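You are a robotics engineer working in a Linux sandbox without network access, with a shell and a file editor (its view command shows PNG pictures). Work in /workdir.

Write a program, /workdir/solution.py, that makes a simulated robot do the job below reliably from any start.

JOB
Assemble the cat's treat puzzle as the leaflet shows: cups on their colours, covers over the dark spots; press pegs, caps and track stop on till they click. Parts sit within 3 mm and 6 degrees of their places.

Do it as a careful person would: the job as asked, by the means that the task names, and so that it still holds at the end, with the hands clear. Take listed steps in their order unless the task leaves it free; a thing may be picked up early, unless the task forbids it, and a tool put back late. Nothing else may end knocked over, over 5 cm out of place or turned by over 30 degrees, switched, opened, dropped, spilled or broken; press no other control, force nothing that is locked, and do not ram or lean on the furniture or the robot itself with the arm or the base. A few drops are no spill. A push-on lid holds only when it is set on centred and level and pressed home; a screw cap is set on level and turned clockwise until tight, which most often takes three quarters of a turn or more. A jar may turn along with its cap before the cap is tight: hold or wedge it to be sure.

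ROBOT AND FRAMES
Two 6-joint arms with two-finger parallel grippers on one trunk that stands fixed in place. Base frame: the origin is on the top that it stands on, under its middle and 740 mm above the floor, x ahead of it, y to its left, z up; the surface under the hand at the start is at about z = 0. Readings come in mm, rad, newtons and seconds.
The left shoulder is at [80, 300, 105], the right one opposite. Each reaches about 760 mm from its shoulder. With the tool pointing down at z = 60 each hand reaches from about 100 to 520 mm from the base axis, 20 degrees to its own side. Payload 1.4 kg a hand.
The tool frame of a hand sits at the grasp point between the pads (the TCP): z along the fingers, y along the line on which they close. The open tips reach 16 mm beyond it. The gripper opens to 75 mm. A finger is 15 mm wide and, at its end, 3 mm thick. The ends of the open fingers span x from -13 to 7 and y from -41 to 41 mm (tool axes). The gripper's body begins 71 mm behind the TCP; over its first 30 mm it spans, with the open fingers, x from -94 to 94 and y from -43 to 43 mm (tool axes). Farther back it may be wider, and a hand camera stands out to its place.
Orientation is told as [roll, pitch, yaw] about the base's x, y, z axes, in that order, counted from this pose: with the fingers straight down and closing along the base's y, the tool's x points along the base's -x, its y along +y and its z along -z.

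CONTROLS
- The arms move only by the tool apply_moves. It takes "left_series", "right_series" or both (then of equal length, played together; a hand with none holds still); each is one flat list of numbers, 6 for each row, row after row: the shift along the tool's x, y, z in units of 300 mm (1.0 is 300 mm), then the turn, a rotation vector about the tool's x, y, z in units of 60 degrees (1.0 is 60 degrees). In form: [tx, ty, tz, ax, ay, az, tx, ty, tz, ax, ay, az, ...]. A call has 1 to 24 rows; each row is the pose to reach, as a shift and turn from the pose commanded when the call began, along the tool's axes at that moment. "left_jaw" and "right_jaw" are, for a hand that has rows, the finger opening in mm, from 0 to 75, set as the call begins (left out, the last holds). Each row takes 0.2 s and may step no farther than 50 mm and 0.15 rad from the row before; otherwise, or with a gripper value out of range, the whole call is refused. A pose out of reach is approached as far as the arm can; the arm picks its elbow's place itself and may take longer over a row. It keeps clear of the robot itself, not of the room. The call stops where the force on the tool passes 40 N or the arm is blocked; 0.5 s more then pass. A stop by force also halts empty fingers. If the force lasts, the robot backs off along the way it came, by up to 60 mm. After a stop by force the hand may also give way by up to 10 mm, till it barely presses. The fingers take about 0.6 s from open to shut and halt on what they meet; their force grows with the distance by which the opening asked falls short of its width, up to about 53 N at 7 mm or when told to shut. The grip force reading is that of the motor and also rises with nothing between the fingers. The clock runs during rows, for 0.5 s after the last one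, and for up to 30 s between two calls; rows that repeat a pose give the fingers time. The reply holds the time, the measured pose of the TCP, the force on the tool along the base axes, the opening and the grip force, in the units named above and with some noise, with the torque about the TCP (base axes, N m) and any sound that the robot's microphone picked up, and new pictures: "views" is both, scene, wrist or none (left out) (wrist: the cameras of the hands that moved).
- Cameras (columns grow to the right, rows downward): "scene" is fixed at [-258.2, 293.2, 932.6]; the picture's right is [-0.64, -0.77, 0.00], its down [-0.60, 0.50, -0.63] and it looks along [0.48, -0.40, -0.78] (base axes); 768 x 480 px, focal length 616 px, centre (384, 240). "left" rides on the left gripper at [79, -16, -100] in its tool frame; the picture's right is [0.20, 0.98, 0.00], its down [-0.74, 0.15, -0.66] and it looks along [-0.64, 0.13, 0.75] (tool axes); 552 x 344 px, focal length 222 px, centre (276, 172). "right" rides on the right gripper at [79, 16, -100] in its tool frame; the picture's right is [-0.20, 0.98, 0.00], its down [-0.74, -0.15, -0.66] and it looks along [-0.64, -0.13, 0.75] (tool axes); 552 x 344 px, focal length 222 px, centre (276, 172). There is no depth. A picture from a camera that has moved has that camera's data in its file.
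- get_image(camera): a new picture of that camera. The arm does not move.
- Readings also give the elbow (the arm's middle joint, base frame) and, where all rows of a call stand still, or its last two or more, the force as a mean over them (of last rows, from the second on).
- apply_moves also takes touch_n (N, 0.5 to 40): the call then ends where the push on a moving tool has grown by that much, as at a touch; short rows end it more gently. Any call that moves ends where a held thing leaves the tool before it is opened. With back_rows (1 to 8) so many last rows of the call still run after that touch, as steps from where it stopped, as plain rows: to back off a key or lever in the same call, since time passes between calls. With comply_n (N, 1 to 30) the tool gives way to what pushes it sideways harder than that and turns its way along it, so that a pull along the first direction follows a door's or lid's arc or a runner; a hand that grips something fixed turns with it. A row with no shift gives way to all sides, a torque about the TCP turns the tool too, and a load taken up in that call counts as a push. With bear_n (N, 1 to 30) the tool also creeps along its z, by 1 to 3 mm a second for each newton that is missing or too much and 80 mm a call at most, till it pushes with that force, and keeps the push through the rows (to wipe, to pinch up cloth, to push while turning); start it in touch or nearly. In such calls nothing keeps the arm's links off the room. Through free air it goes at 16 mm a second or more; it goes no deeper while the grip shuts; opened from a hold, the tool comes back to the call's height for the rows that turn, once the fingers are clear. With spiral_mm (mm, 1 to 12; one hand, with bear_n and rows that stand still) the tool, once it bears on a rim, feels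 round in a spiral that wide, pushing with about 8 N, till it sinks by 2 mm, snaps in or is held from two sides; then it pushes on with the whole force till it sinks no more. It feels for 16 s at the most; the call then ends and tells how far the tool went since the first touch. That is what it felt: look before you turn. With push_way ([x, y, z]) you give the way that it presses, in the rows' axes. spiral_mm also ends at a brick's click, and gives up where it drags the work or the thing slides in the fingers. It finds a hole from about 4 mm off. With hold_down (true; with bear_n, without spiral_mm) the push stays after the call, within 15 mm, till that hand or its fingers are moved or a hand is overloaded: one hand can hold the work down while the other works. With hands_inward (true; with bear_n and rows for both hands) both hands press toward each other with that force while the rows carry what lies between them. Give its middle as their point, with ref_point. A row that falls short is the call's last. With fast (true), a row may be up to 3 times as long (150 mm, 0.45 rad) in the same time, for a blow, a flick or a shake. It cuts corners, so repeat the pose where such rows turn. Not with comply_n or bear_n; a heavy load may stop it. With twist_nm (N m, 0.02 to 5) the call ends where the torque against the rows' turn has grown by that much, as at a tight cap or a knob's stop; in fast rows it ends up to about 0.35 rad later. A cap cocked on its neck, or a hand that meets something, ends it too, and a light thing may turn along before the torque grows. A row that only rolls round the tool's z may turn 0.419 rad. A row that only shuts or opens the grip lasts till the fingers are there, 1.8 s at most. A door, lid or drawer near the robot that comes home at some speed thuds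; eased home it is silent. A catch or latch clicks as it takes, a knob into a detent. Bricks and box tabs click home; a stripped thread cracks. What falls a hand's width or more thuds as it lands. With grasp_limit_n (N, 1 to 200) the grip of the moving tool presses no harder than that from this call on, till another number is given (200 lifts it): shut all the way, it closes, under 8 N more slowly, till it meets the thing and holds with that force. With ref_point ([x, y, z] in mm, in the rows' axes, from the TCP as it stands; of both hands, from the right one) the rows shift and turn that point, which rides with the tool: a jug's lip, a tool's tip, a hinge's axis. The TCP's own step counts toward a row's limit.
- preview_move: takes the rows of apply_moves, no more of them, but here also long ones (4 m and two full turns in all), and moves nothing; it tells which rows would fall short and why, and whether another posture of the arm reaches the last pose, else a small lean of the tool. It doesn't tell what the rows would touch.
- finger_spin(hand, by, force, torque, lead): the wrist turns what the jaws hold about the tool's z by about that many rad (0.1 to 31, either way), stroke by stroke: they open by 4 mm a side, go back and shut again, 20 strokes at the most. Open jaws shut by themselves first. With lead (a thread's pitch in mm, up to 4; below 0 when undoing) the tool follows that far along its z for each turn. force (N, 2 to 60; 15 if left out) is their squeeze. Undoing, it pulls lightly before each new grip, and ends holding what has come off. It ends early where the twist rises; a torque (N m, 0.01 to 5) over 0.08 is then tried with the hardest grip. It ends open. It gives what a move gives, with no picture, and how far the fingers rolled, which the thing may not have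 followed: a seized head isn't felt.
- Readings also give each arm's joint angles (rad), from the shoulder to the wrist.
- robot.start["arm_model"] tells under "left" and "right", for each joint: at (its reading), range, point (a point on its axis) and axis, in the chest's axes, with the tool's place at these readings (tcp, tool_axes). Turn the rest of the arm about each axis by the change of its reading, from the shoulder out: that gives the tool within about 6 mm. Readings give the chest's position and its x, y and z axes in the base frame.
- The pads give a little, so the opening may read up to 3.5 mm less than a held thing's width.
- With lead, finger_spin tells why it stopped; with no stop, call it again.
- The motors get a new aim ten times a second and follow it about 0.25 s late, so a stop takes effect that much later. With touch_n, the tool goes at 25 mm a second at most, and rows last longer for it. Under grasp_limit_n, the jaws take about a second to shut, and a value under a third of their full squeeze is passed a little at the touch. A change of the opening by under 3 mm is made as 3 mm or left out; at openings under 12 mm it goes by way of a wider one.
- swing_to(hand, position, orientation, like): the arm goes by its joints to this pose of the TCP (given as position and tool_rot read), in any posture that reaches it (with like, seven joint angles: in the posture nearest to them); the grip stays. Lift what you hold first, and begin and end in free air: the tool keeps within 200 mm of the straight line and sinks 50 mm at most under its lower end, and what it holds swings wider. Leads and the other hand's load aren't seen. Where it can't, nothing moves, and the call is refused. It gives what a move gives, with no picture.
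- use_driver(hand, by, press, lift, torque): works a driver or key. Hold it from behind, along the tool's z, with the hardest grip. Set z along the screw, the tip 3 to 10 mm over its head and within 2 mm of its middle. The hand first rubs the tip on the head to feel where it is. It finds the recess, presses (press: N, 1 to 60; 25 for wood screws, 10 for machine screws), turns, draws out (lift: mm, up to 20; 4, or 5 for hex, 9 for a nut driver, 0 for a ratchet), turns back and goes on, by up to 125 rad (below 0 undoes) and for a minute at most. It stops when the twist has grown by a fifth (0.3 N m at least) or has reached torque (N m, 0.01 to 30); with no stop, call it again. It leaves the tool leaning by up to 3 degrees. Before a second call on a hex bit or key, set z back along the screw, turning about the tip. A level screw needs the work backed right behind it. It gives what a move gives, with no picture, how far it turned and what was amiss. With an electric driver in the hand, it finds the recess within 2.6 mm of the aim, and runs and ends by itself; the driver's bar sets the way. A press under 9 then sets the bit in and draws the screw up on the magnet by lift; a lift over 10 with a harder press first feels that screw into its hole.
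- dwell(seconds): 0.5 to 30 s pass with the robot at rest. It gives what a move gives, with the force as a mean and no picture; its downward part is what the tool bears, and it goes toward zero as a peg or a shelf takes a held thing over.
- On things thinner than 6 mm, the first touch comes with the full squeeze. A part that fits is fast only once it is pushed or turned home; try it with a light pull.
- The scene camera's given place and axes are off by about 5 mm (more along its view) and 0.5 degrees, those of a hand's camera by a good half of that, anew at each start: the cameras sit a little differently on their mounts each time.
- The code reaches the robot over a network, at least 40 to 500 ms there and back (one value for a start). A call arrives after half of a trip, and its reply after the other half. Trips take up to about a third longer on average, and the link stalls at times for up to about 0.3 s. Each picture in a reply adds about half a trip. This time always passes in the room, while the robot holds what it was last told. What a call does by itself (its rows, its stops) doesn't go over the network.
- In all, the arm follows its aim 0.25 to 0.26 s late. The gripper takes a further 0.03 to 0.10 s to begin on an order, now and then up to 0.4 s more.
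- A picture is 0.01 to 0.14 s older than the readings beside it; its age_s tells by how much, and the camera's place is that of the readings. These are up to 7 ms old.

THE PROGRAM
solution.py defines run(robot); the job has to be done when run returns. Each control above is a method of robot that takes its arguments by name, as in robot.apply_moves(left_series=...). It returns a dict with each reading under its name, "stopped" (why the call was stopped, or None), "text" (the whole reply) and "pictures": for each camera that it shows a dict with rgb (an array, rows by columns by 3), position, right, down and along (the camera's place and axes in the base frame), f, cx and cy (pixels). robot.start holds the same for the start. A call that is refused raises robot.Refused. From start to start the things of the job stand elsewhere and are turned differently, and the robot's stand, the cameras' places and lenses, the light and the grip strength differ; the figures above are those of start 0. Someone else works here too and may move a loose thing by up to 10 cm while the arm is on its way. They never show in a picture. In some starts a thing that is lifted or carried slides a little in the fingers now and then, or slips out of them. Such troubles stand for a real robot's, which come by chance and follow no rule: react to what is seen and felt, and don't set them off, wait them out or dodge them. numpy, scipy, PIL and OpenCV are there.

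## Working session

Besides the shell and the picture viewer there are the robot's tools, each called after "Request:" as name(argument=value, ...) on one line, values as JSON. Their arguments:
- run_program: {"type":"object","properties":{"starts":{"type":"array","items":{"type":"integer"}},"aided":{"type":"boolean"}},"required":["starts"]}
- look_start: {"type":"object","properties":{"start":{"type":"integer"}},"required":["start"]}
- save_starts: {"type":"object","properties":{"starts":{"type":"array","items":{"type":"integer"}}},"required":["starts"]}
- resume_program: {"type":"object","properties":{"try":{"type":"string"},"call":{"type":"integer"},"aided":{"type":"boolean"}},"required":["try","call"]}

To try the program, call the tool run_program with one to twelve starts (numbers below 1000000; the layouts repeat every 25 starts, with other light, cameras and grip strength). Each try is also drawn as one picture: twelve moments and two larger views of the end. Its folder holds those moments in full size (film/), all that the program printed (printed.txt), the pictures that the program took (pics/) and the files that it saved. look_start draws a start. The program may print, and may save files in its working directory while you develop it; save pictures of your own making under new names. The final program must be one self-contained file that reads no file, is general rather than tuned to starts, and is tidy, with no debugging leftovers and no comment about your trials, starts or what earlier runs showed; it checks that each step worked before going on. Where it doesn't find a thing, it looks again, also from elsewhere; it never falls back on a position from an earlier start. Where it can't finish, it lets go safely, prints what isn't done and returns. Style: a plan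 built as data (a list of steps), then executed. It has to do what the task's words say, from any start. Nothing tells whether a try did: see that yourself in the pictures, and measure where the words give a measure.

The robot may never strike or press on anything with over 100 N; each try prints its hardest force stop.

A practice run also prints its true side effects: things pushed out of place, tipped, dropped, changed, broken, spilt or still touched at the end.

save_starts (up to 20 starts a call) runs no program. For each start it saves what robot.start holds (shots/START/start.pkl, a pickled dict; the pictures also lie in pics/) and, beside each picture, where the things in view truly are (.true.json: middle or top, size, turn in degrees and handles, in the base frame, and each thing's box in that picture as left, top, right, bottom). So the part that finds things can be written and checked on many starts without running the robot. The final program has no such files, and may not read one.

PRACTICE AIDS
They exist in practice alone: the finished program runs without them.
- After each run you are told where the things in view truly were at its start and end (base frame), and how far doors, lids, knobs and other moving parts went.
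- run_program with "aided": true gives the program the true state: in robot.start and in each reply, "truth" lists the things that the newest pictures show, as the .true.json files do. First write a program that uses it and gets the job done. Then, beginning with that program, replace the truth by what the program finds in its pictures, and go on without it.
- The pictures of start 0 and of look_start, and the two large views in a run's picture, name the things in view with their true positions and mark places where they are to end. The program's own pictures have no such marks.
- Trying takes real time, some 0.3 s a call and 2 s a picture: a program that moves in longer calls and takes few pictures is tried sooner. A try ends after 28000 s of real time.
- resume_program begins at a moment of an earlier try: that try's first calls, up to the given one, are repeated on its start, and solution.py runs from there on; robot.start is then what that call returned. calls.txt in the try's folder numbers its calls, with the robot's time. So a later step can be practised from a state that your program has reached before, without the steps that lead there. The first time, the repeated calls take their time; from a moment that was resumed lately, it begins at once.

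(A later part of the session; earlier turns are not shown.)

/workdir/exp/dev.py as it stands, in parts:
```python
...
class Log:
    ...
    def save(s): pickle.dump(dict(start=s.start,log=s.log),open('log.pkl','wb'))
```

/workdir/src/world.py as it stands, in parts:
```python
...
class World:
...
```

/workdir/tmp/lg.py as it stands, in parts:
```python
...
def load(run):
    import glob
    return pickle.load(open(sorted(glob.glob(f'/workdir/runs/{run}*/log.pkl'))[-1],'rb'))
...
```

Request:
run_program(starts=[0,1,2,3,4,5,6,7], aided=true)

```text
start 0: the program ran to its end; ended at 195 s after 57 calls; force stops 0; side effects: none; picture: runs/016_start0/film.png
truly, at the start (base frame, mm): puzzle board middle [325.0, -200.0, 23.0], turned -90.0 degrees; red treat cup middle [58.0, 75.0, 22.0], turned 88.0 degrees; yellow treat cup middle [503.0, 11.0, 22.0], turned -72.0 degrees; green treat cup middle [233.0, 141.0, 22.0], turned 90.0 degrees; blue treat cup middle [144.0, -18.0, 22.0], turned 26.0 degrees; teal slider middle [238.0, -711.0, 16.0], turned 152.0 degrees; teal slider middle [170.0, -337.0, 16.0], turned 128.0 degrees; teal slider middle [63.0, -487.0, 16.0], turned 159.0 degrees; swivel cover middle [443.0, 115.0, 13.0], turned -150.0 degrees; swivel cover middle [328.0, 57.0, 13.0], turned -36.0 degrees; track stop middle [172.0, -427.0, 10.0], turned -31.0 degrees; pivot cap middle [413.0, 192.0, 9.0], turned -30.0 degrees; pivot cap middle [286.0, 191.0, 9.0], turned -172.0 degrees; orange peg middle [485.0, -554.0, 8.0], turned 124.0 degrees; orange peg middle [506.0, -664.0, 8.0], turned -130.0 degrees; orange peg middle [477.0, -392.0, 8.0], turned 68.0 degrees
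truly, at the end (base frame, mm): puzzle board middle [325.0, -200.0, 23.0], turned -90.0 degrees; red treat cup middle [58.0, 75.0, 22.0], turned 88.0 degrees; yellow treat cup middle [503.0, 11.0, 22.0], turned -72.0 degrees; green treat cup middle [233.0, 141.0, 22.0], turned 90.0 degrees; blue treat cup middle [144.0, -18.0, 22.0], turned 26.0 degrees; teal slider middle [238.0, -711.0, 16.0], turned 152.0 degrees; teal slider middle [170.0, -337.0, 16.0], turned 128.0 degrees; teal slider middle [63.0, -487.0, 16.0], turned 159.0 degrees; swivel cover middle [443.0, 115.0, 13.0], turned -150.0 degrees; swivel cover middle [328.0, 57.0, 13.0], turned -36.0 degrees; track stop middle [172.0, -427.0, 10.0], turned -31.0 degrees; pivot cap middle [413.0, 192.0, 9.0], turned -30.0 degrees; pivot cap middle [286.0, 191.0, 9.0], turned -172.0 degrees; orange peg middle [485.0, -554.0, 8.0], turned 124.0 degrees; orange peg middle [506.0, -664.0, 8.0], turned -130.0 degrees; orange peg middle [477.0, -392.0, 8.0], turned 68.0 degrees
left cal 708 793 0.89 [-1.   0.2  1.6  1.  -0.2 -1.7]
left cal 673 759 0.84 [-1.  -0.1  2.   0.5 -0.3 -1.8]
left cal 567 677 0.65 [-1.3 -0.2  1.9  1.   0.6  1.5]
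left cal 880 988 0.76 [-1.3  0.7  0.9  1.4  0.4  0.7]
left cal 612 731 0.6 [-0.5  0.2  1.3  1.4 -0.6 -0.6]
left cal 694 795 0.65 [-1.2  0.3  1.5  1.1  0.3  0.9]
left cal 847 1001 0.81 [-0.9  0.6  1.1  1.1 -0.4 -1.1]
left swept 4 unseen 295 767
left TOUCH lean -40 332 469 h 0.8 seen 0.8 [1.2, -1.0, 2.0] [ 2.32 -1.51  1.15]
right cal 773 848 1.0 [ 0.  -0.3  1.8  1.4  0.4  1.8]
right cal 895 958 0.91 [ 1.1 -0.5  2.4  1.1 -0.7 -1.8]
right cal 455 522 0.53 [ 0.4  0.4  1.2  1.2  0.1 -1.9]
right cal 654 764 0.79 [ 0.6 -0.   1.9  1.4  0.1 -0.2]
right cal 419 552 0.6 [-0.4  0.3  1.2  1.4  0.3  1.8]
right cal 413 552 0.74 [ 0.2 -0.3  2.1  1.1 -0.1 -1.7]
right cal 648 754 0.73 [ 0.3 -0.6  2.2  0.9  0.1  1.2]
right swept 4 unseen 6 767
right TOUCH lean 0 239 264 h -1.1 seen -1.0 [-0.4, 1.0, 6.7] [-1.98  1.16 -3.65]
right TOUCH lean -40 306 384 h 1.2 seen 0.7 [0.5, 1.6, 5.6] [-2.11  1.21 -3.7 ]
right TOUCH lean 25 419 467 h 0.7 seen 1.0 [1.5, -0.5, 5.4] [-2.13  1.23 -3.72]
board [ 315.15 -199.02] 270.0651881526525 [([325.0, -200.0, 23.0], -90.0)]

start 1: the program ran to its end; ended at 210 s after 70 calls; force stops 0; side effects: none; picture: runs/016_start1/film.png
truly, at the start (base frame, mm): puzzle board middle [325.0, 0.0, 23.0], turned -90.0 degrees; red treat cup middle [306.0, 478.0, 22.0], turned -130.0 degrees; yellow treat cup middle [496.0, 470.0, 22.0], turned -162.0 degrees; green treat cup middle [246.0, 364.0, 22.0], turned 15.0 degrees; blue treat cup middle [74.0, 108.0, 22.0], turned 90.0 degrees; teal slider middle [160.0, 114.0, 16.0], turned 89.0 degrees; teal slider middle [344.0, -317.0, 16.0], turned -108.0 degrees; teal slider middle [437.0, -446.0, 16.0], turned 18.0 degrees; swivel cover middle [557.0, 205.0, 13.0], turned 88.0 degrees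; swivel cover middle [217.0, 251.0, 13.0], turned 151.0 degrees; track stop middle [447.0, -231.0, 10.0], turned -58.0 degrees; pivot cap middle [399.0, 435.0, 9.0], turned -130.0 degrees; pivot cap middle [609.0, 297.0, 9.0], turned 67.0 degrees; orange peg middle [188.0, -27.0, 8.0], turned -168.0 degrees; orange peg middle [206.0, -276.0, 8.0], turned -75.0 degrees; orange peg middle [466.0, -343.0, 8.0], turned 9.0 degrees
truly, at the end (base frame, mm): puzzle board middle [325.0, 0.0, 23.0], turned -90.0 degrees; red treat cup middle [306.0, 478.0, 22.0], turned -130.0 degrees; yellow treat cup middle [496.0, 470.0, 22.0], turned -162.0 degrees; green treat cup middle [246.0, 364.0, 22.0], turned 15.0 degrees; blue treat cup middle [74.0, 108.0, 22.0], turned 90.0 degrees; teal slider middle [160.0, 114.0, 16.0], turned 89.0 degrees; teal slider middle [344.0, -317.0, 16.0], turned -108.0 degrees; teal slider middle [437.0, -446.0, 16.0], turned 18.0 degrees; swivel cover middle [557.0, 205.0, 13.0], turned 88.0 degrees; swivel cover middle [217.0, 251.0, 13.0], turned 151.0 degrees; track stop middle [447.0, -231.0, 10.0], turned -58.0 degrees; pivot cap middle [399.0, 435.0, 9.0], turned -130.0 degrees; pivot cap middle [609.0, 297.0, 9.0], turned 67.0 degrees; orange peg middle [188.0, -27.0, 8.0], turned -168.0 degrees; orange peg middle [206.0, -276.0, 8.0], turned -75.0 degrees; orange peg middle [466.0, -343.0, 8.0], turned 9.0 degrees
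left cal 821 966 0.89 [-0.5  0.2  1.3  1.4 -0.6 -0.6]
left cal 817 915 0.87 [-1.3 -0.6  2.3  1.1  0.6  1.7]
left cal 710 816 0.62 [ 0.6 -0.5  2.2  1.3 -0.7 -1.9]
left cal 527 695 0.68 [-1.  -0.6  2.1  1.  -0.1 -1.3]
left cal 669 827 0.64 [-1.   0.5  1.3  1.4  0.7  0.9]
left cal 465 560 0.63 [-0.7 -0.   1.9  0.6  0.2  1.7]
left cal 792 970 0.73 [-0.2 -0.1  2.2  0.6 -0.6 -1.5]
left swept 4 unseen 167 775
left TOUCH lean 0 762 950 h -1.4 seen -0.8 [0.6, -0.9, 2.3] [-1.15  1.37 -0.55]
left TOUCH lean -40 290 365 h 1.6 seen 1.2 [-0.6, 1.1, 4.6] [-1.03  1.5  -0.65]
left TOUCH lean 25 511 614 h 1.9 seen 1.5 [1.2, 0.5, 3.7] [-1.05  1.44 -0.61]
right cal 579 679 0.98 [ 1.4  0.2  1.4  1.2 -0.7 -1.4]
right cal 595 780 0.91 [ 1.2 -0.4  2.2  0.7 -0.6 -1.6]
right cal 493 595 0.72 [ 0.8 -0.2  2.   0.8  0.6  1.7]
right cal 555 713 0.84 [ 1.2  0.5  0.8  1.4 -0.1  1.8]
right cal 642 721 0.61 [ 0.8  0.6  1.2  1.4  0.5 -0.2]
right cal 675 806 0.73 [ 1.1 -0.2  2.2  0.3 -0.2  1.8]
right cal 502 666 0.65 [ 0.8 -0.3  1.7  1.4  0.1  0.3]
right swept 4 unseen 25 775
right TOUCH lean 0 371 372 h -0.9 seen -1.0 [-0.6, -1.2, 3.3] [-0.64  2.17 -0.88]
right TOUCH lean -40 290 388 h 1.1 seen 0.6 [-0.1, 0.3, 5.5] [-0.56  2.21 -0.92]
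right TOUCH lean 25 388 417 h 0.7 seen 1.0 [0.6, -1.9, 5.0] [-0.59  2.22 -0.97]
board [320.36  13.56] 273.0939347140735 [([325.0, 0.0, 23.0], -90.0)]

start 2: the program ran to its end; ended at 208 s after 66 calls; force stops 0; side effects: none; picture: runs/016_start2/film.png
truly, at the start (base frame, mm): puzzle board middle [229.0, 298.0, 23.0], turned -91.0 degrees; red treat cup middle [88.0, 526.0, 22.0], turned -35.0 degrees; yellow treat cup middle [280.0, 805.0, 22.0], turned 69.0 degrees; green treat cup middle [335.0, 541.0, 22.0], turned 3.0 degrees; blue treat cup middle [138.0, 718.0, 22.0], turned 88.0 degrees; teal slider middle [173.0, -72.0, 16.0], turned -44.0 degrees; teal slider middle [391.0, 109.0, 16.0], turned -75.0 degrees; teal slider middle [411.0, -100.0, 16.0], turned 11.0 degrees; swivel cover middle [367.0, 616.0, 13.0], turned -172.0 degrees; swivel cover middle [432.0, 537.0, 13.0], turned -60.0 degrees; track stop middle [295.0, 10.0, 10.0], turned -59.0 degrees; pivot cap middle [287.0, 729.0, 9.0], turned -173.0 degrees; pivot cap middle [237.0, 689.0, 9.0], turned 18.0 degrees; orange peg middle [389.0, 29.0, 8.0], turned -85.0 degrees; orange peg middle [263.0, 76.0, 8.0], turned 49.0 degrees; orange peg middle [223.0, 20.0, 8.0], turned 46.0 degrees
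truly, at the end (base frame, mm): puzzle board middle [229.0, 298.0, 23.0], turned -91.0 degrees; red treat cup middle [88.0, 526.0, 22.0], turned -35.0 degrees; green treat cup middle [335.0, 541.0, 22.0], turned 3.0 degrees; teal slider middle [391.0, 109.0, 16.0], turned -75.0 degrees; teal slider middle [411.0, -100.0, 16.0], turned 11.0 degrees; swivel cover middle [367.0, 616.0, 13.0], turned -172.0 degrees; swivel cover middle [432.0, 537.0, 13.0], turned -60.0 degrees; track stop middle [295.0, 10.0, 10.0], turned -59.0 degrees; pivot cap middle [287.0, 729.0, 9.0], turned -173.0 degrees; pivot cap middle [237.0, 689.0, 9.0], turned 18.0 degrees; orange peg middle [389.0, 29.0, 8.0], turned -85.0 degrees; orange peg middle [263.0, 76.0, 8.0], turned 49.0 degrees; orange peg middle [223.0, 20.0, 8.0], turned 46.0 degrees; orange peg middle [159.0, 46.0, 8.0], turned 53.0 degrees; orange peg middle [468.0, 278.0, 8.0], turned -139.0 degrees; orange peg middle [203.0, -185.0, 8.0], turned 157.0 degrees
left cal 954 1086 0.82 [ 0.  -0.   1.9  1.4 -0.1 -0.1]
left cal 607 713 0.82 [ 1.  -0.1  1.8  1.3 -0.4 -1.5]
left cal 513 596 0.55 [-1.3 -0.6  2.3  1.1  0.6  1.7]
left cal 509 665 0.64 [ 0.7  0.5  1.3  1.4 -0.6 -1.1]
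left cal 487 718 0.58 [-1.1 -0.5  2.1  1.3  0.1 -0.9]
left cal 578 633 0.55 [-0.4  0.2  1.6  1.3  0.4  1.7]
left cal 823 857 0.73 [ 1.8 -0.4  2.2  1.2 -0.6 -1.6]
left swept 4 unseen 68 783
left TOUCH lean 0 338 351 h -1.2 seen -1.2 [0.3, -1.6, 6.6] [-1.96 -0.04  1.76]
left TOUCH lean -40 311 395 h 0.4 seen 0.6 [1.2, 4.2, 7.6] [-1.72  0.16  1.48]
left TOUCH lean 25 560 599 h 0.1 seen 0.5 [-1.0, -1.9, 6.0] [-1.73  0.16  1.49]
right cal 741 994 0.73 [ 1.5  0.3  1.6  1.  -0.5 -1.7]
right cal 676 774 0.72 [1.  0.7 1.  0.9 0.4 1.4]
right cal 578 814 0.52 [1.2 0.2 1.8 0.8 0.4 1.7]
right cal 308 448 0.49 [ 1.2  0.6  0.8  1.4 -0.2 -1.6]
right cal 362 545 0.46 [ 1.4  0.2  1.4  1.3 -0.1  1.8]
right cal 399 543 0.44 [0.9 0.3 1.2 1.3 0.7 0.5]
right cal 439 641 0.41 [ 1.5 -0.1  1.6  1.2 -0.2 -1.6]
right swept 3 unseen 28 783
right TOUCH lean -40 194 499 h 0.4 seen 0.6 [-0.6, -0.7, 3.8] [ 2.53 -1.72  4.61]
right TOUCH lean 25 404 448 h 1.1 seen 0.9 [2.0, 2.0, 3.1] [ 2.51 -1.75  4.62]
board [231.27 295.54] 269.08485054310665 [([229.0, 298.0, 23.0], -91.0)]

start 3: the program ran to its end; ended at 193 s after 68 calls; force stops 0; side effects: none; picture: runs/016_start3/film.png
truly, at the start (base frame, mm): puzzle board middle [311.0, 198.0, 23.0], turned -91.0 degrees; red treat cup middle [635.0, 428.0, 22.0], turned 63.0 degrees; yellow treat cup middle [435.0, 611.0, 22.0], turned 20.0 degrees; green treat cup middle [300.0, 501.0, 22.0], turned -60.0 degrees; blue treat cup middle [457.0, 273.0, 22.0], turned -173.0 degrees; teal slider middle [483.0, 99.0, 16.0], turned 134.0 degrees; teal slider middle [411.0, -163.0, 16.0], turned -179.0 degrees; teal slider middle [279.0, -104.0, 16.0], turned -10.0 degrees; swivel cover middle [368.0, 720.0, 13.0], turned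 89.0 degrees; swivel cover middle [146.0, 458.0, 13.0], turned -121.0 degrees; track stop middle [231.0, -270.0, 10.0], turned -68.0 degrees; pivot cap middle [352.0, 438.0, 9.0], turned -104.0 degrees; pivot cap middle [269.0, 561.0, 9.0], turned 64.0 degrees; orange peg middle [539.0, -141.0, 8.0], turned 24.0 degrees; orange peg middle [539.0, -236.0, 8.0], turned -156.0 degrees; orange peg middle [451.0, -73.0, 8.0], turned -133.0 degrees
truly, at the end (base frame, mm): puzzle board middle [311.0, 198.0, 23.0], turned -91.0 degrees; red treat cup middle [635.0, 428.0, 22.0], turned 63.0 degrees; yellow treat cup middle [435.0, 611.0, 22.0], turned 20.0 degrees; blue treat cup middle [457.0, 273.0, 22.0], turned -173.0 degrees; teal slider middle [483.0, 99.0, 16.0], turned 134.0 degrees; teal slider middle [411.0, -163.0, 16.0], turned -179.0 degrees; teal slider middle [279.0, -104.0, 16.0], turned -10.0 degrees; swivel cover middle [368.0, 720.0, 13.0], turned 89.0 degrees; track stop middle [231.0, -270.0, 10.0], turned -68.0 degrees; pivot cap middle [269.0, 561.0, 9.0], turned 64.0 degrees; orange peg middle [539.0, -141.0, 8.0], turned 24.0 degrees; orange peg middle [539.0, -236.0, 8.0], turned -156.0 degrees; orange peg middle [451.0, -73.0, 8.0], turned -133.0 degrees; orange peg middle [316.0, -268.0, 8.0], turned 173.0 degrees; orange peg middle [298.0, -28.0, 8.0], turned -105.0 degrees; orange peg middle [74.0, 84.0, 8.0], turned -25.0 degrees
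left cal 735 896 0.98 [ 0.6 -0.5  2.2  1.3 -0.7 -1.9]
left cal 661 792 0.82 [ 0.1 -0.3  2.   1.3 -0.4 -1.8]
left cal 551 610 0.64 [-0.5  0.3  1.3  1.3  0.5  1.5]
left cal 614 790 0.74 [-1.  -0.2  1.7  1.3  0.  -0.4]
left cal 432 609 0.69 [ 0.4  0.5  1.1  1.2 -0.6 -1.7]
left cal 414 533 0.63 [-0.3 -0.6  2.   1.3  0.4  1.8]
left cal 486 593 0.7 [-0.5  0.2  1.3  1.4 -0.6 -0.6]
left swept 4 unseen 86 771
left TOUCH lean 0 330 335 h -0.7 seen -0.8 [0.0, -2.1, 4.8] [-0.82  0.59  1.04]
left TOUCH lean -40 278 379 h 1.0 seen 0.9 [0.0, 2.0, 7.5] [-0.7   0.73  0.89]
left TOUCH lean 25 493 667 h 1.2 seen 1.2 [2.0, -1.0, 6.2] [-0.71  0.71  0.98]
right cal 698 861 0.91 [ 1.4  0.5  1.4  0.8 -0.6 -1.8]
right cal 564 747 0.91 [ 1.2  0.6  1.   1.2 -0.1 -1.7]
right cal 498 693 0.58 [ 0.8 -0.2  2.   0.8  0.6  1.7]
right cal 880 988 0.82 [0.9 0.8 1.1 0.8 0.6 1.7]
right cal 525 617 0.64 [ 1.2  0.5  0.8  1.4 -0.1  1.8]
right cal 529 726 0.75 [ 1.2  0.1  1.6  0.7 -0.   1.5]
right cal 321 524 0.6 [ 1.2 -0.2  1.8  0.9 -0.3 -1.8]
right swept 3 unseen 24 771
right TOUCH lean 0 314 324 h -1.0 seen -0.4 [-0.7, 1.9, 4.3] [ 0.02  1.88 -7.57]
right TOUCH lean -40 302 658 h 0.8 seen 0.9 [-1.1, 3.0, 5.8] [-0.11  1.96 -7.94]
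right TOUCH lean 25 543 568 h 1.2 seen 1.5 [0.2, 0.6, 2.6] [-0.16  1.85 -7.81]
board [306.77 198.9 ] 269.4434000743527 [([311.0, 198.0, 23.0], -91.0)]

start 4: the program ran to its end; ended at 209 s after 70 calls; force stops 0; side effects: none; picture: runs/016_start4/film.png
truly, at the start (base frame, mm): puzzle board middle [325.0, -150.0, 23.0], turned -90.0 degrees; red treat cup middle [294.0, 278.0, 22.0], turned -138.0 degrees; yellow treat cup middle [153.0, 109.0, 22.0], turned -93.0 degrees; green treat cup middle [120.0, -66.0, 22.0], turned 151.0 degrees; blue treat cup middle [308.0, 118.0, 22.0], turned -138.0 degrees; teal slider middle [407.0, -597.0, 16.0], turned -147.0 degrees; teal slider middle [317.0, -566.0, 16.0], turned -1.0 degrees; teal slider middle [354.0, -453.0, 16.0], turned 111.0 degrees; swivel cover middle [401.0, 216.0, 13.0], turned -179.0 degrees; swivel cover middle [453.0, 313.0, 13.0], turned 81.0 degrees; track stop middle [182.0, -302.0, 10.0], turned 100.0 degrees; pivot cap middle [389.0, 116.0, 9.0], turned 81.0 degrees; pivot cap middle [365.0, 273.0, 9.0], turned -47.0 degrees; orange peg middle [435.0, -459.0, 8.0], turned -5.0 degrees; orange peg middle [176.0, -442.0, 8.0], turned 69.0 degrees; orange peg middle [399.0, -370.0, 8.0], turned -34.0 degrees
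truly, at the end (base frame, mm): puzzle board middle [325.0, -150.0, 23.0], turned -90.0 degrees; red treat cup middle [294.0, 278.0, 22.0], turned -138.0 degrees; yellow treat cup middle [153.0, 109.0, 22.0], turned -93.0 degrees; green treat cup middle [120.0, -66.0, 22.0], turned 151.0 degrees; blue treat cup middle [308.0, 118.0, 22.0], turned -138.0 degrees; teal slider middle [407.0, -597.0, 16.0], turned -147.0 degrees; teal slider middle [317.0, -566.0, 16.0], turned -1.0 degrees; teal slider middle [354.0, -453.0, 16.0], turned 111.0 degrees; swivel cover middle [401.0, 216.0, 13.0], turned -179.0 degrees; swivel cover middle [453.0, 313.0, 13.0], turned 81.0 degrees; track stop middle [182.0, -302.0, 10.0], turned 100.0 degrees; pivot cap middle [389.0, 116.0, 9.0], turned 81.0 degrees; pivot cap middle [365.0, 273.0, 9.0], turned -47.0 degrees; orange peg middle [435.0, -459.0, 8.0], turned -5.0 degrees; orange peg middle [176.0, -442.0, 8.0], turned 69.0 degrees; orange peg middle [474.0, -191.0, 8.0], turned -5.0 degrees
left cal 773 950 0.89 [-1.2  0.3  1.5  1.1  0.3  0.9]
left cal 872 1027 0.86 [-0.7  0.3  1.2  1.2 -0.5 -0.7]
left cal 625 732 0.66 [-0.8 -0.4  2.4  0.4 -0.6 -1.9]
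left cal 696 823 0.72 [-1.3 -0.6  2.3  1.1  0.6  1.7]
left cal 584 658 0.66 [-0.7 -0.3  1.8  1.3 -0.3 -1.6]
left cal 817 909 0.73 [-0.6  0.2  1.7  0.6 -0.6 -1.7]
left cal 573 678 0.72 [-1.2 -0.4  2.2  0.5  0.3 -1.8]
left swept 4 unseen 256 778
left TOUCH lean -40 305 349 h 1.9 seen 0.8 [2.3, -2.3, 3.6] [-2.56  1.09 -2.38]
left TOUCH lean 25 457 592 h 0.1 seen 1.1 [1.0, 0.2, 1.4] [-2.49  1.1  -2.42]
right cal 893 985 1.0 [ 1.1 -0.5  2.4  1.1 -0.7 -1.8]
right cal 859 986 0.91 [ 0.2 -0.2  1.7  1.1  0.3  1.8]
right cal 698 801 0.72 [ 0.9  0.2  1.7  1.2 -0.5 -0.4]
right cal 457 502 0.61 [-0.6  0.1  1.9  0.8  0.7  1.8]
right cal 662 847 0.84 [ 0.8 -0.3  1.7  1.4  0.1  0.3]
right cal 560 634 0.78 [ 0.7 -0.2  1.6  1.4 -0.1 -1.6]
right cal 649 784 0.72 [ 0.6 -0.4  2.3  0.5  0.2  1.4]
right swept 4 unseen 2 778
right TOUCH lean 0 249 262 h -0.9 seen -1.0 [0.3, 0.2, 6.4] [-0.5  -1.13  3.25]
right TOUCH lean -40 335 410 h 0.3 seen 0.4 [-0.9, -0.1, 4.9] [-0.6  -1.11  3.16]
right TOUCH lean 25 411 451 h 0.7 seen 1.0 [0.7, -0.8, 4.8] [-0.69 -1.1   3.12]
board [ 319.45 -150.85] 269.01765955660926 [([325.0, -150.0, 23.0], -90.0)]

start 5: the program ran to its end; ended at 224 s after 74 calls; force stops 0; side effects: none; picture: runs/016_start5/film.png
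truly, at the start (base frame, mm): puzzle board middle [349.0, -5.0, 23.0], turned -89.0 degrees; red treat cup middle [232.0, 266.0, 22.0], turned -165.0 degrees; yellow treat cup middle [182.0, 39.0, 22.0], turned -58.0 degrees; green treat cup middle [276.0, 365.0, 22.0], turned 131.0 degrees; blue treat cup middle [326.0, 230.0, 22.0], turned -97.0 degrees; teal slider middle [173.0, -314.0, 16.0], turned -2.0 degrees; teal slider middle [138.0, -408.0, 16.0], turned -54.0 degrees; swivel cover middle [589.0, 209.0, 13.0], turned 173.0 degrees; swivel cover middle [448.0, 226.0, 13.0], turned -174.0 degrees; track stop middle [302.0, -532.0, 10.0], turned -20.0 degrees; pivot cap middle [405.0, 473.0, 9.0], turned -56.0 degrees; pivot cap middle [153.0, 222.0, 9.0], turned -128.0 degrees; orange peg middle [312.0, -261.0, 8.0], turned 19.0 degrees; orange peg middle [372.0, -264.0, 8.0], turned -142.0 degrees; orange peg middle [201.0, -164.0, 8.0], turned 34.0 degrees; orange peg middle [310.0, -450.0, 8.0], turned -135.0 degrees
truly, at the end (base frame, mm): puzzle board middle [349.0, -5.0, 23.0], turned -89.0 degrees; red treat cup middle [232.0, 266.0, 22.0], turned -165.0 degrees; yellow treat cup middle [182.0, 39.0, 22.0], turned -58.0 degrees; green treat cup middle [276.0, 365.0, 22.0], turned 131.0 degrees; blue treat cup middle [326.0, 230.0, 22.0], turned -97.0 degrees; teal slider middle [165.0, -72.0, 16.0], turned 144.0 degrees; teal slider middle [173.0, -314.0, 16.0], turned -2.0 degrees; teal slider middle [138.0, -408.0, 16.0], turned -54.0 degrees; swivel cover middle [589.0, 209.0, 13.0], turned 173.0 degrees; swivel cover middle [448.0, 226.0, 13.0], turned -174.0 degrees; track stop middle [302.0, -532.0, 10.0], turned -20.0 degrees;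 pivot cap middle [153.0, 222.0, 9.0], turned -128.0 degrees; orange peg middle [312.0, -261.0, 8.0], turned 19.0 degrees; orange peg middle [372.0, -264.0, 8.0], turned -142.0 degrees; orange peg middle [201.0, -164.0, 8.0], turned 34.0 degrees; orange peg middle [310.0, -450.0, 8.0], turned -135.0 degrees
left cal 689 814 0.82 [-0.2 -0.4  2.2  0.8 -0.6 -1.2]
left cal 812 923 0.82 [-1.3 -0.6  2.3  1.1  0.6  1.7]
left cal 590 691 0.63 [-0.9  0.5  1.1  0.9  0.2 -1.6]
left cal 581 769 0.73 [-0.7  0.3  1.3  1.4 -0.1  1.2]
left cal 462 684 0.73 [-0.1  0.3  1.3  1.4 -0.7 -1.5]
left cal 565 732 0.66 [-1.  -0.2  1.7  1.3  0.  -0.4]
left cal 365 458 0.64 [-1.2 -0.4  2.2  0.5  0.3 -1.8]
left swept 4 unseen 174 780
left TOUCH lean 0 432 599 h -0.9 seen -1.0 [1.7, 1.2, 3.8] [ 2.58  3.56 -2.19]
left TOUCH lean -40 279 371 h 1.2 seen 0.9 [0.3, -0.1, 4.8] [ 2.55  3.67 -2.32]
left TOUCH lean 25 517 610 h 1.2 seen 1.1 [1.1, -0.2, 4.0] [ 2.56  3.64 -2.33]
right cal 566 737 0.93 [ 1.2 -0.4  2.2  0.7 -0.6 -1.6]
right cal 626 763 0.9 [ 1.4  0.2  1.4  1.2 -0.7 -1.4]
right cal 569 712 0.72 [0.3 0.2 1.5 1.  0.7 1.3]
right cal 533 716 0.71 [ 1.1 -0.2  2.2  0.3 -0.2  1.8]
right cal 450 631 0.75 [ 1.2  0.5  0.8  1.4 -0.1  1.8]
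right cal 503 698 0.65 [ 0.5 -0.6  2.3  1.   0.6  1.2]
right cal 411 578 0.62 [ 0.8 -0.3  1.7  1.4  0.1  0.3]
right swept 4 unseen 29 780
right TOUCH lean 0 164 186 h -0.9 seen -0.7 [0.7, -1.1, 4.6] [-1.35  1.17  2.77]
right TOUCH lean -40 279 394 h 1.0 seen 0.8 [-0.4, -0.2, 4.5] [-1.49  1.25  2.76]
right TOUCH lean 25 397 431 h 1.0 seen 1.0 [-1.0, -0.6, 3.5] [-1.53  1.23  2.74]
board [352.8    7.65] 272.91349339120217 [([349.0, -5.0, 23.0], -89.0)]

start 6: the program ran to its end; ended at 202 s after 62 calls; force stops 0; side effects: none; picture: runs/016_start6/film.png
truly, at the start (base frame, mm): puzzle board middle [332.0, -198.0, 23.0], turned -90.0 degrees; red treat cup middle [419.0, 170.0, 22.0], turned -52.0 degrees; yellow treat cup middle [499.0, 255.0, 22.0], turned 80.0 degrees; green treat cup middle [207.0, 199.0, 22.0], turned -156.0 degrees; blue treat cup middle [145.0, 80.0, 22.0], turned 29.0 degrees; teal slider middle [439.0, -498.0, 16.0], turned 100.0 degrees; teal slider middle [131.0, -181.0, 16.0], turned 63.0 degrees; teal slider middle [525.0, -645.0, 16.0], turned 180.0 degrees; swivel cover middle [314.0, 101.0, 13.0], turned -57.0 degrees; swivel cover middle [465.0, 76.0, 13.0], turned -50.0 degrees; track stop middle [484.0, -270.0, 10.0], turned -153.0 degrees; pivot cap middle [397.0, 50.0, 9.0], turned -78.0 degrees; orange peg middle [243.0, -619.0, 8.0], turned -36.0 degrees; orange peg middle [479.0, -134.0, 8.0], turned -145.0 degrees; orange peg middle [472.0, -381.0, 8.0], turned -141.0 degrees; orange peg middle [188.0, -271.0, 8.0], turned 54.0 degrees
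truly, at the end (base frame, mm): puzzle board middle [332.0, -198.0, 23.0], turned -90.0 degrees; red treat cup middle [419.0, 170.0, 22.0], turned -52.0 degrees; yellow treat cup middle [499.0, 255.0, 22.0], turned 80.0 degrees; blue treat cup middle [145.0, 80.0, 22.0], turned 29.0 degrees; teal slider middle [439.0, -498.0, 16.0], turned 100.0 degrees; teal slider middle [131.0, -181.0, 16.0], turned 63.0 degrees; teal slider middle [525.0, -645.0, 16.0], turned 180.0 degrees; track stop middle [484.0, -270.0, 10.0], turned -153.0 degrees; pivot cap middle [290.0, 255.0, 9.0], turned 161.0 degrees; orange peg middle [243.0, -619.0, 8.0], turned -36.0 degrees; orange peg middle [479.0, -134.0, 8.0], turned -145.0 degrees; orange peg middle [130.0, -403.0, 8.0], turned 144.0 degrees; orange peg middle [472.0, -381.0, 8.0], turned -141.0 degrees; orange peg middle [188.0, -271.0, 8.0], turned 54.0 degrees; orange peg middle [123.0, -483.0, 8.0], turned 52.0 degrees; orange peg middle [537.0, -528.0, 8.0], turned 110.0 degrees
left cal 770 944 0.85 [-0.7  0.3  1.2  1.2 -0.5 -0.7]
left cal 769 886 0.82 [-0.6  0.2  1.7  0.6 -0.6 -1.7]
left cal 624 795 0.59 [-1.3 -0.6  2.3  1.1  0.6  1.7]
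left cal 731 876 0.75 [-1.4  0.3  1.4  1.4  0.3  1.1]
left cal 458 641 0.68 [-1.2 -0.4  2.2  0.5  0.3 -1.8]
left cal 596 786 0.75 [-1.2  0.2  1.6  1.1  0.2 -1.7]
left cal 527 673 0.62 [-0.8 -0.4  2.4  0.4 -0.6 -1.9]
left swept 4 unseen 259 767
left TOUCH lean -40 428 537 h 0.0 seen 0.6 [-0.1, 0.6, 3.9] [1.58 0.94 5.46]
right cal 720 843 0.9 [ 0.2 -0.2  1.7  1.1  0.3  1.8]
right cal 619 717 0.82 [ 0.2 -0.3  2.   1.2  0.6  0.7]
right cal 885 970 0.73 [ 1.1 -0.5  2.4  1.1 -0.7 -1.8]
right cal 566 674 0.64 [ 0.5  0.2  1.5  1.3 -0.4 -0.7]
right cal 559 750 0.56 [-0.7  0.1  1.7  1.2  0.6  1.8]
right cal 593 711 0.59 [ 0.5  0.4  1.4  1.4 -0.3  1.8]
right cal 382 502 0.58 [ 1.4 -0.1  1.8  1.3 -0.5 -0.2]
right swept 4 unseen 11 767
right TOUCH lean 0 247 262 h -1.3 seen -1.5 [0.0, 0.3, 5.0] [-4.97  3.32  3.09]
right TOUCH lean -40 284 369 h 1.3 seen 0.7 [-0.6, 0.3, 7.0] [-5.    3.27  3.18]
right TOUCH lean 25 361 428 h 0.6 seen 0.6 [0.7, -1.6, 4.9] [-5.04  3.26  3.15]
board [ 333.31 -199.37] 269.9826176482611 [([332.0, -198.0, 23.0], -90.0)]

start 7: the program ran to its end; ended at 207 s after 71 calls; force stops 0; side effects: none; picture: runs/016_start7/film.png
truly, at the start (base frame, mm): puzzle board middle [237.0, -55.0, 23.0], turned 93.0 degrees; red treat cup middle [199.0, 471.0, 22.0], turned 47.0 degrees; yellow treat cup middle [378.0, 411.0, 22.0], turned 178.0 degrees; green treat cup middle [310.0, 257.0, 22.0], turned -122.0 degrees; blue treat cup middle [284.0, 343.0, 22.0], turned -37.0 degrees; teal slider middle [507.0, -441.0, 16.0], turned 53.0 degrees; teal slider middle [291.0, -321.0, 16.0], turned -114.0 degrees; teal slider middle [436.0, -398.0, 16.0], turned -106.0 degrees; swivel cover middle [491.0, 202.0, 13.0], turned -60.0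 degrees; swivel cover middle [408.0, 317.0, 13.0], turned -93.0 degrees; track stop middle [186.0, -297.0, 10.0], turned -39.0 degrees; pivot cap middle [203.0, 332.0, 9.0], turned -16.0 degrees; pivot cap middle [204.0, 169.0, 9.0], turned -105.0 degrees; orange peg middle [494.0, -120.0, 8.0], turned -95.0 degrees; orange peg middle [362.0, -446.0, 8.0], turned 98.0 degrees; orange peg middle [359.0, -298.0, 8.0], turned 28.0 degrees
truly, at the end (base frame, mm): puzzle board middle [237.0, -55.0, 23.0], turned 93.0 degrees; red treat cup middle [199.0, 471.0, 22.0], turned 47.0 degrees; yellow treat cup middle [378.0, 411.0, 22.0], turned 178.0 degrees; green treat cup middle [310.0, 257.0, 22.0], turned -122.0 degrees; blue treat cup middle [284.0, 343.0, 22.0], turned -37.0 degrees; teal slider middle [507.0, -441.0, 16.0], turned 53.0 degrees; teal slider middle [291.0, -321.0, 16.0], turned -114.0 degrees; teal slider middle [436.0, -398.0, 16.0], turned -106.0 degrees; swivel cover middle [491.0, 202.0, 13.0], turned -60.0 degrees; swivel cover middle [408.0, 317.0, 13.0], turned -93.0 degrees; track stop middle [186.0, -297.0, 10.0], turned -39.0 degrees; pivot cap middle [203.0, 332.0, 9.0], turned -16.0 degrees; pivot cap middle [204.0, 169.0, 9.0], turned -105.0 degrees; orange peg middle [362.0, -446.0, 8.0], turned 98.0 degrees; orange peg middle [359.0, -298.0, 8.0], turned 28.0 degrees; orange peg middle [296.0, -452.0, 8.0], turned 44.0 degrees
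left cal 580 816 0.98 [-0.9  0.1  1.7  0.9 -0.5 -0.9]
left cal 507 711 0.96 [-1.1 -0.1  1.8  1.2 -0.2 -1.3]
left cal 554 733 0.73 [-1.3  0.7  0.9  1.4  0.4  0.7]
left cal 467 623 0.66 [-1.4 -0.5  2.2  0.9  0.5  1.5]
left cal 326 570 0.89 [-0.8 -0.4  2.4  0.4 -0.6 -1.9]
left cal 659 817 0.82 [-0.9  0.6  1.1  1.1 -0.4 -1.1]
left cal 497 695 0.71 [-1.7  0.3  1.6  1.1  0.7  1. ]
left swept 4 unseen 233 774
left TOUCH lean 0 788 974 h -0.6 seen -0.8 [0.8, -0.5, 4.5] [-2.37 -0.99 -4.13]
left TOUCH lean -40 545 897 h 1.2 seen 1.0 [1.0, -0.1, 4.3] [-2.26 -0.81 -4.21]
left TOUCH lean 25 895 1134 h 1.4 seen 1.4 [-2.0, -0.7, 5.2] [-2.33 -0.77 -4.18]
right cal 626 910 0.92 [ 1.1 -0.2  1.9  1.3 -0.2  0.9]
right cal 546 780 0.91 [0.4 0.1 1.6 1.4 0.5 1.2]
right cal 698 799 0.71 [ 1.1 -0.5  2.4  1.1 -0.7 -1.8]
right cal 615 728 0.73 [ 1.   0.4  1.5  1.4  0.  -1.6]
right cal 640 818 0.71 [-0.6 -0.2  2.3  1.2  0.7  1.3]
right cal 376 621 0.63 [ 0.6 -0.6  2.3  0.7  0.7  1.2]
right cal 703 859 0.82 [ 1.6 -0.   1.9  1.1 -0.6 -1.7]
right swept 4 unseen 14 774
right TOUCH lean 0 432 540 h -0.7 seen -1.0 [0.4, 2.2, 5.6] [ 0.09  2.24 -6.61]
right TOUCH lean -40 212 354 h 1.3 seen 0.9 [0.9, -1.1, 4.6] [ 0.08  2.33 -6.69]
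right TOUCH lean 25 637 709 h 0.7 seen 0.7 [-1.1, 3.4, 5.1] [ 0.1   2.38 -6.68]
board [240.82 -58.66] 91.6533309280965 [([237.0, -55.0, 23.0], 93.0)]
```

```bash
cd /workdir; sed -i 's/^TIPS = .*/TIPS = np.array([(6.2, 16.0), (-7.3, 16.0)])  # x and z of a fingertip'"'"'s corners/' src/handle.py
cat > tmp/vw.py <<'E'
import sys; sys.path.insert(0,'/workdir/exp')
from ex2 import *
from survey import *
import glob
def revive(p):
    p.rgb=p.rgb.astype(np.float32)/255; p.soft=cv2.GaussianBlur(p.rgb,(0,0),.6); p.hsv=hsv_of(p.soft); return p
def loadv(run):
    d=sorted(glob.glob(f'/workdir/runs/{run}'))[-1]; V=pickle.load(open(d+'/views.pkl','rb')); L=pickle.load(open(d+'/log.pkl','rb'))
    W=World(type('R',(),dict(start=L['start']))()); W.gauge=V['gauge']
    T={}
    for o in [L['start']]+[e['o'] for e in L['log']]:
        for t in o.get('truth') or []: T[(t['name'],tuple(t['centre'][:2]))]=t
    return W,[revive(p) for p in V['views']],list(T.values()),L
def tile(ims,cols,sc=1):
    h,w=ims[0].shape[:2]; out=np.zeros((h*((len(ims)+cols-1)//cols),w*cols,3),np.uint8)
    for k,i in enumerate(ims): out[k//cols*h:k//cols*h+h,k%cols*w:k%cols*w+w]=i if i.dtype==np.uint8 else (np.clip(i,0,1)*255).astype(np.uint8)
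    Image.fromarray(cv2.resize(out,None,fx=sc,fy=sc,interpolation=cv2.INTER_AREA if sc<1 else cv2.INTER_CUBIC)).save('/workdir/tmp/a.png')
E
cd tmp; python - <<'E'
from vw import *
ims=[]
for s in range(8):
    W,V,T,L=loadv('016_start%d'%s); print(s,len(V),len(T)); ims+=[V[8].rgb,V[-2].rgb]
tile(ims,4,.72)
E
```

```text
0 24 16
1 23 16
2 22 19
3 22 19
4 24 16
5 24 20
6 24 20
7 24 17
```

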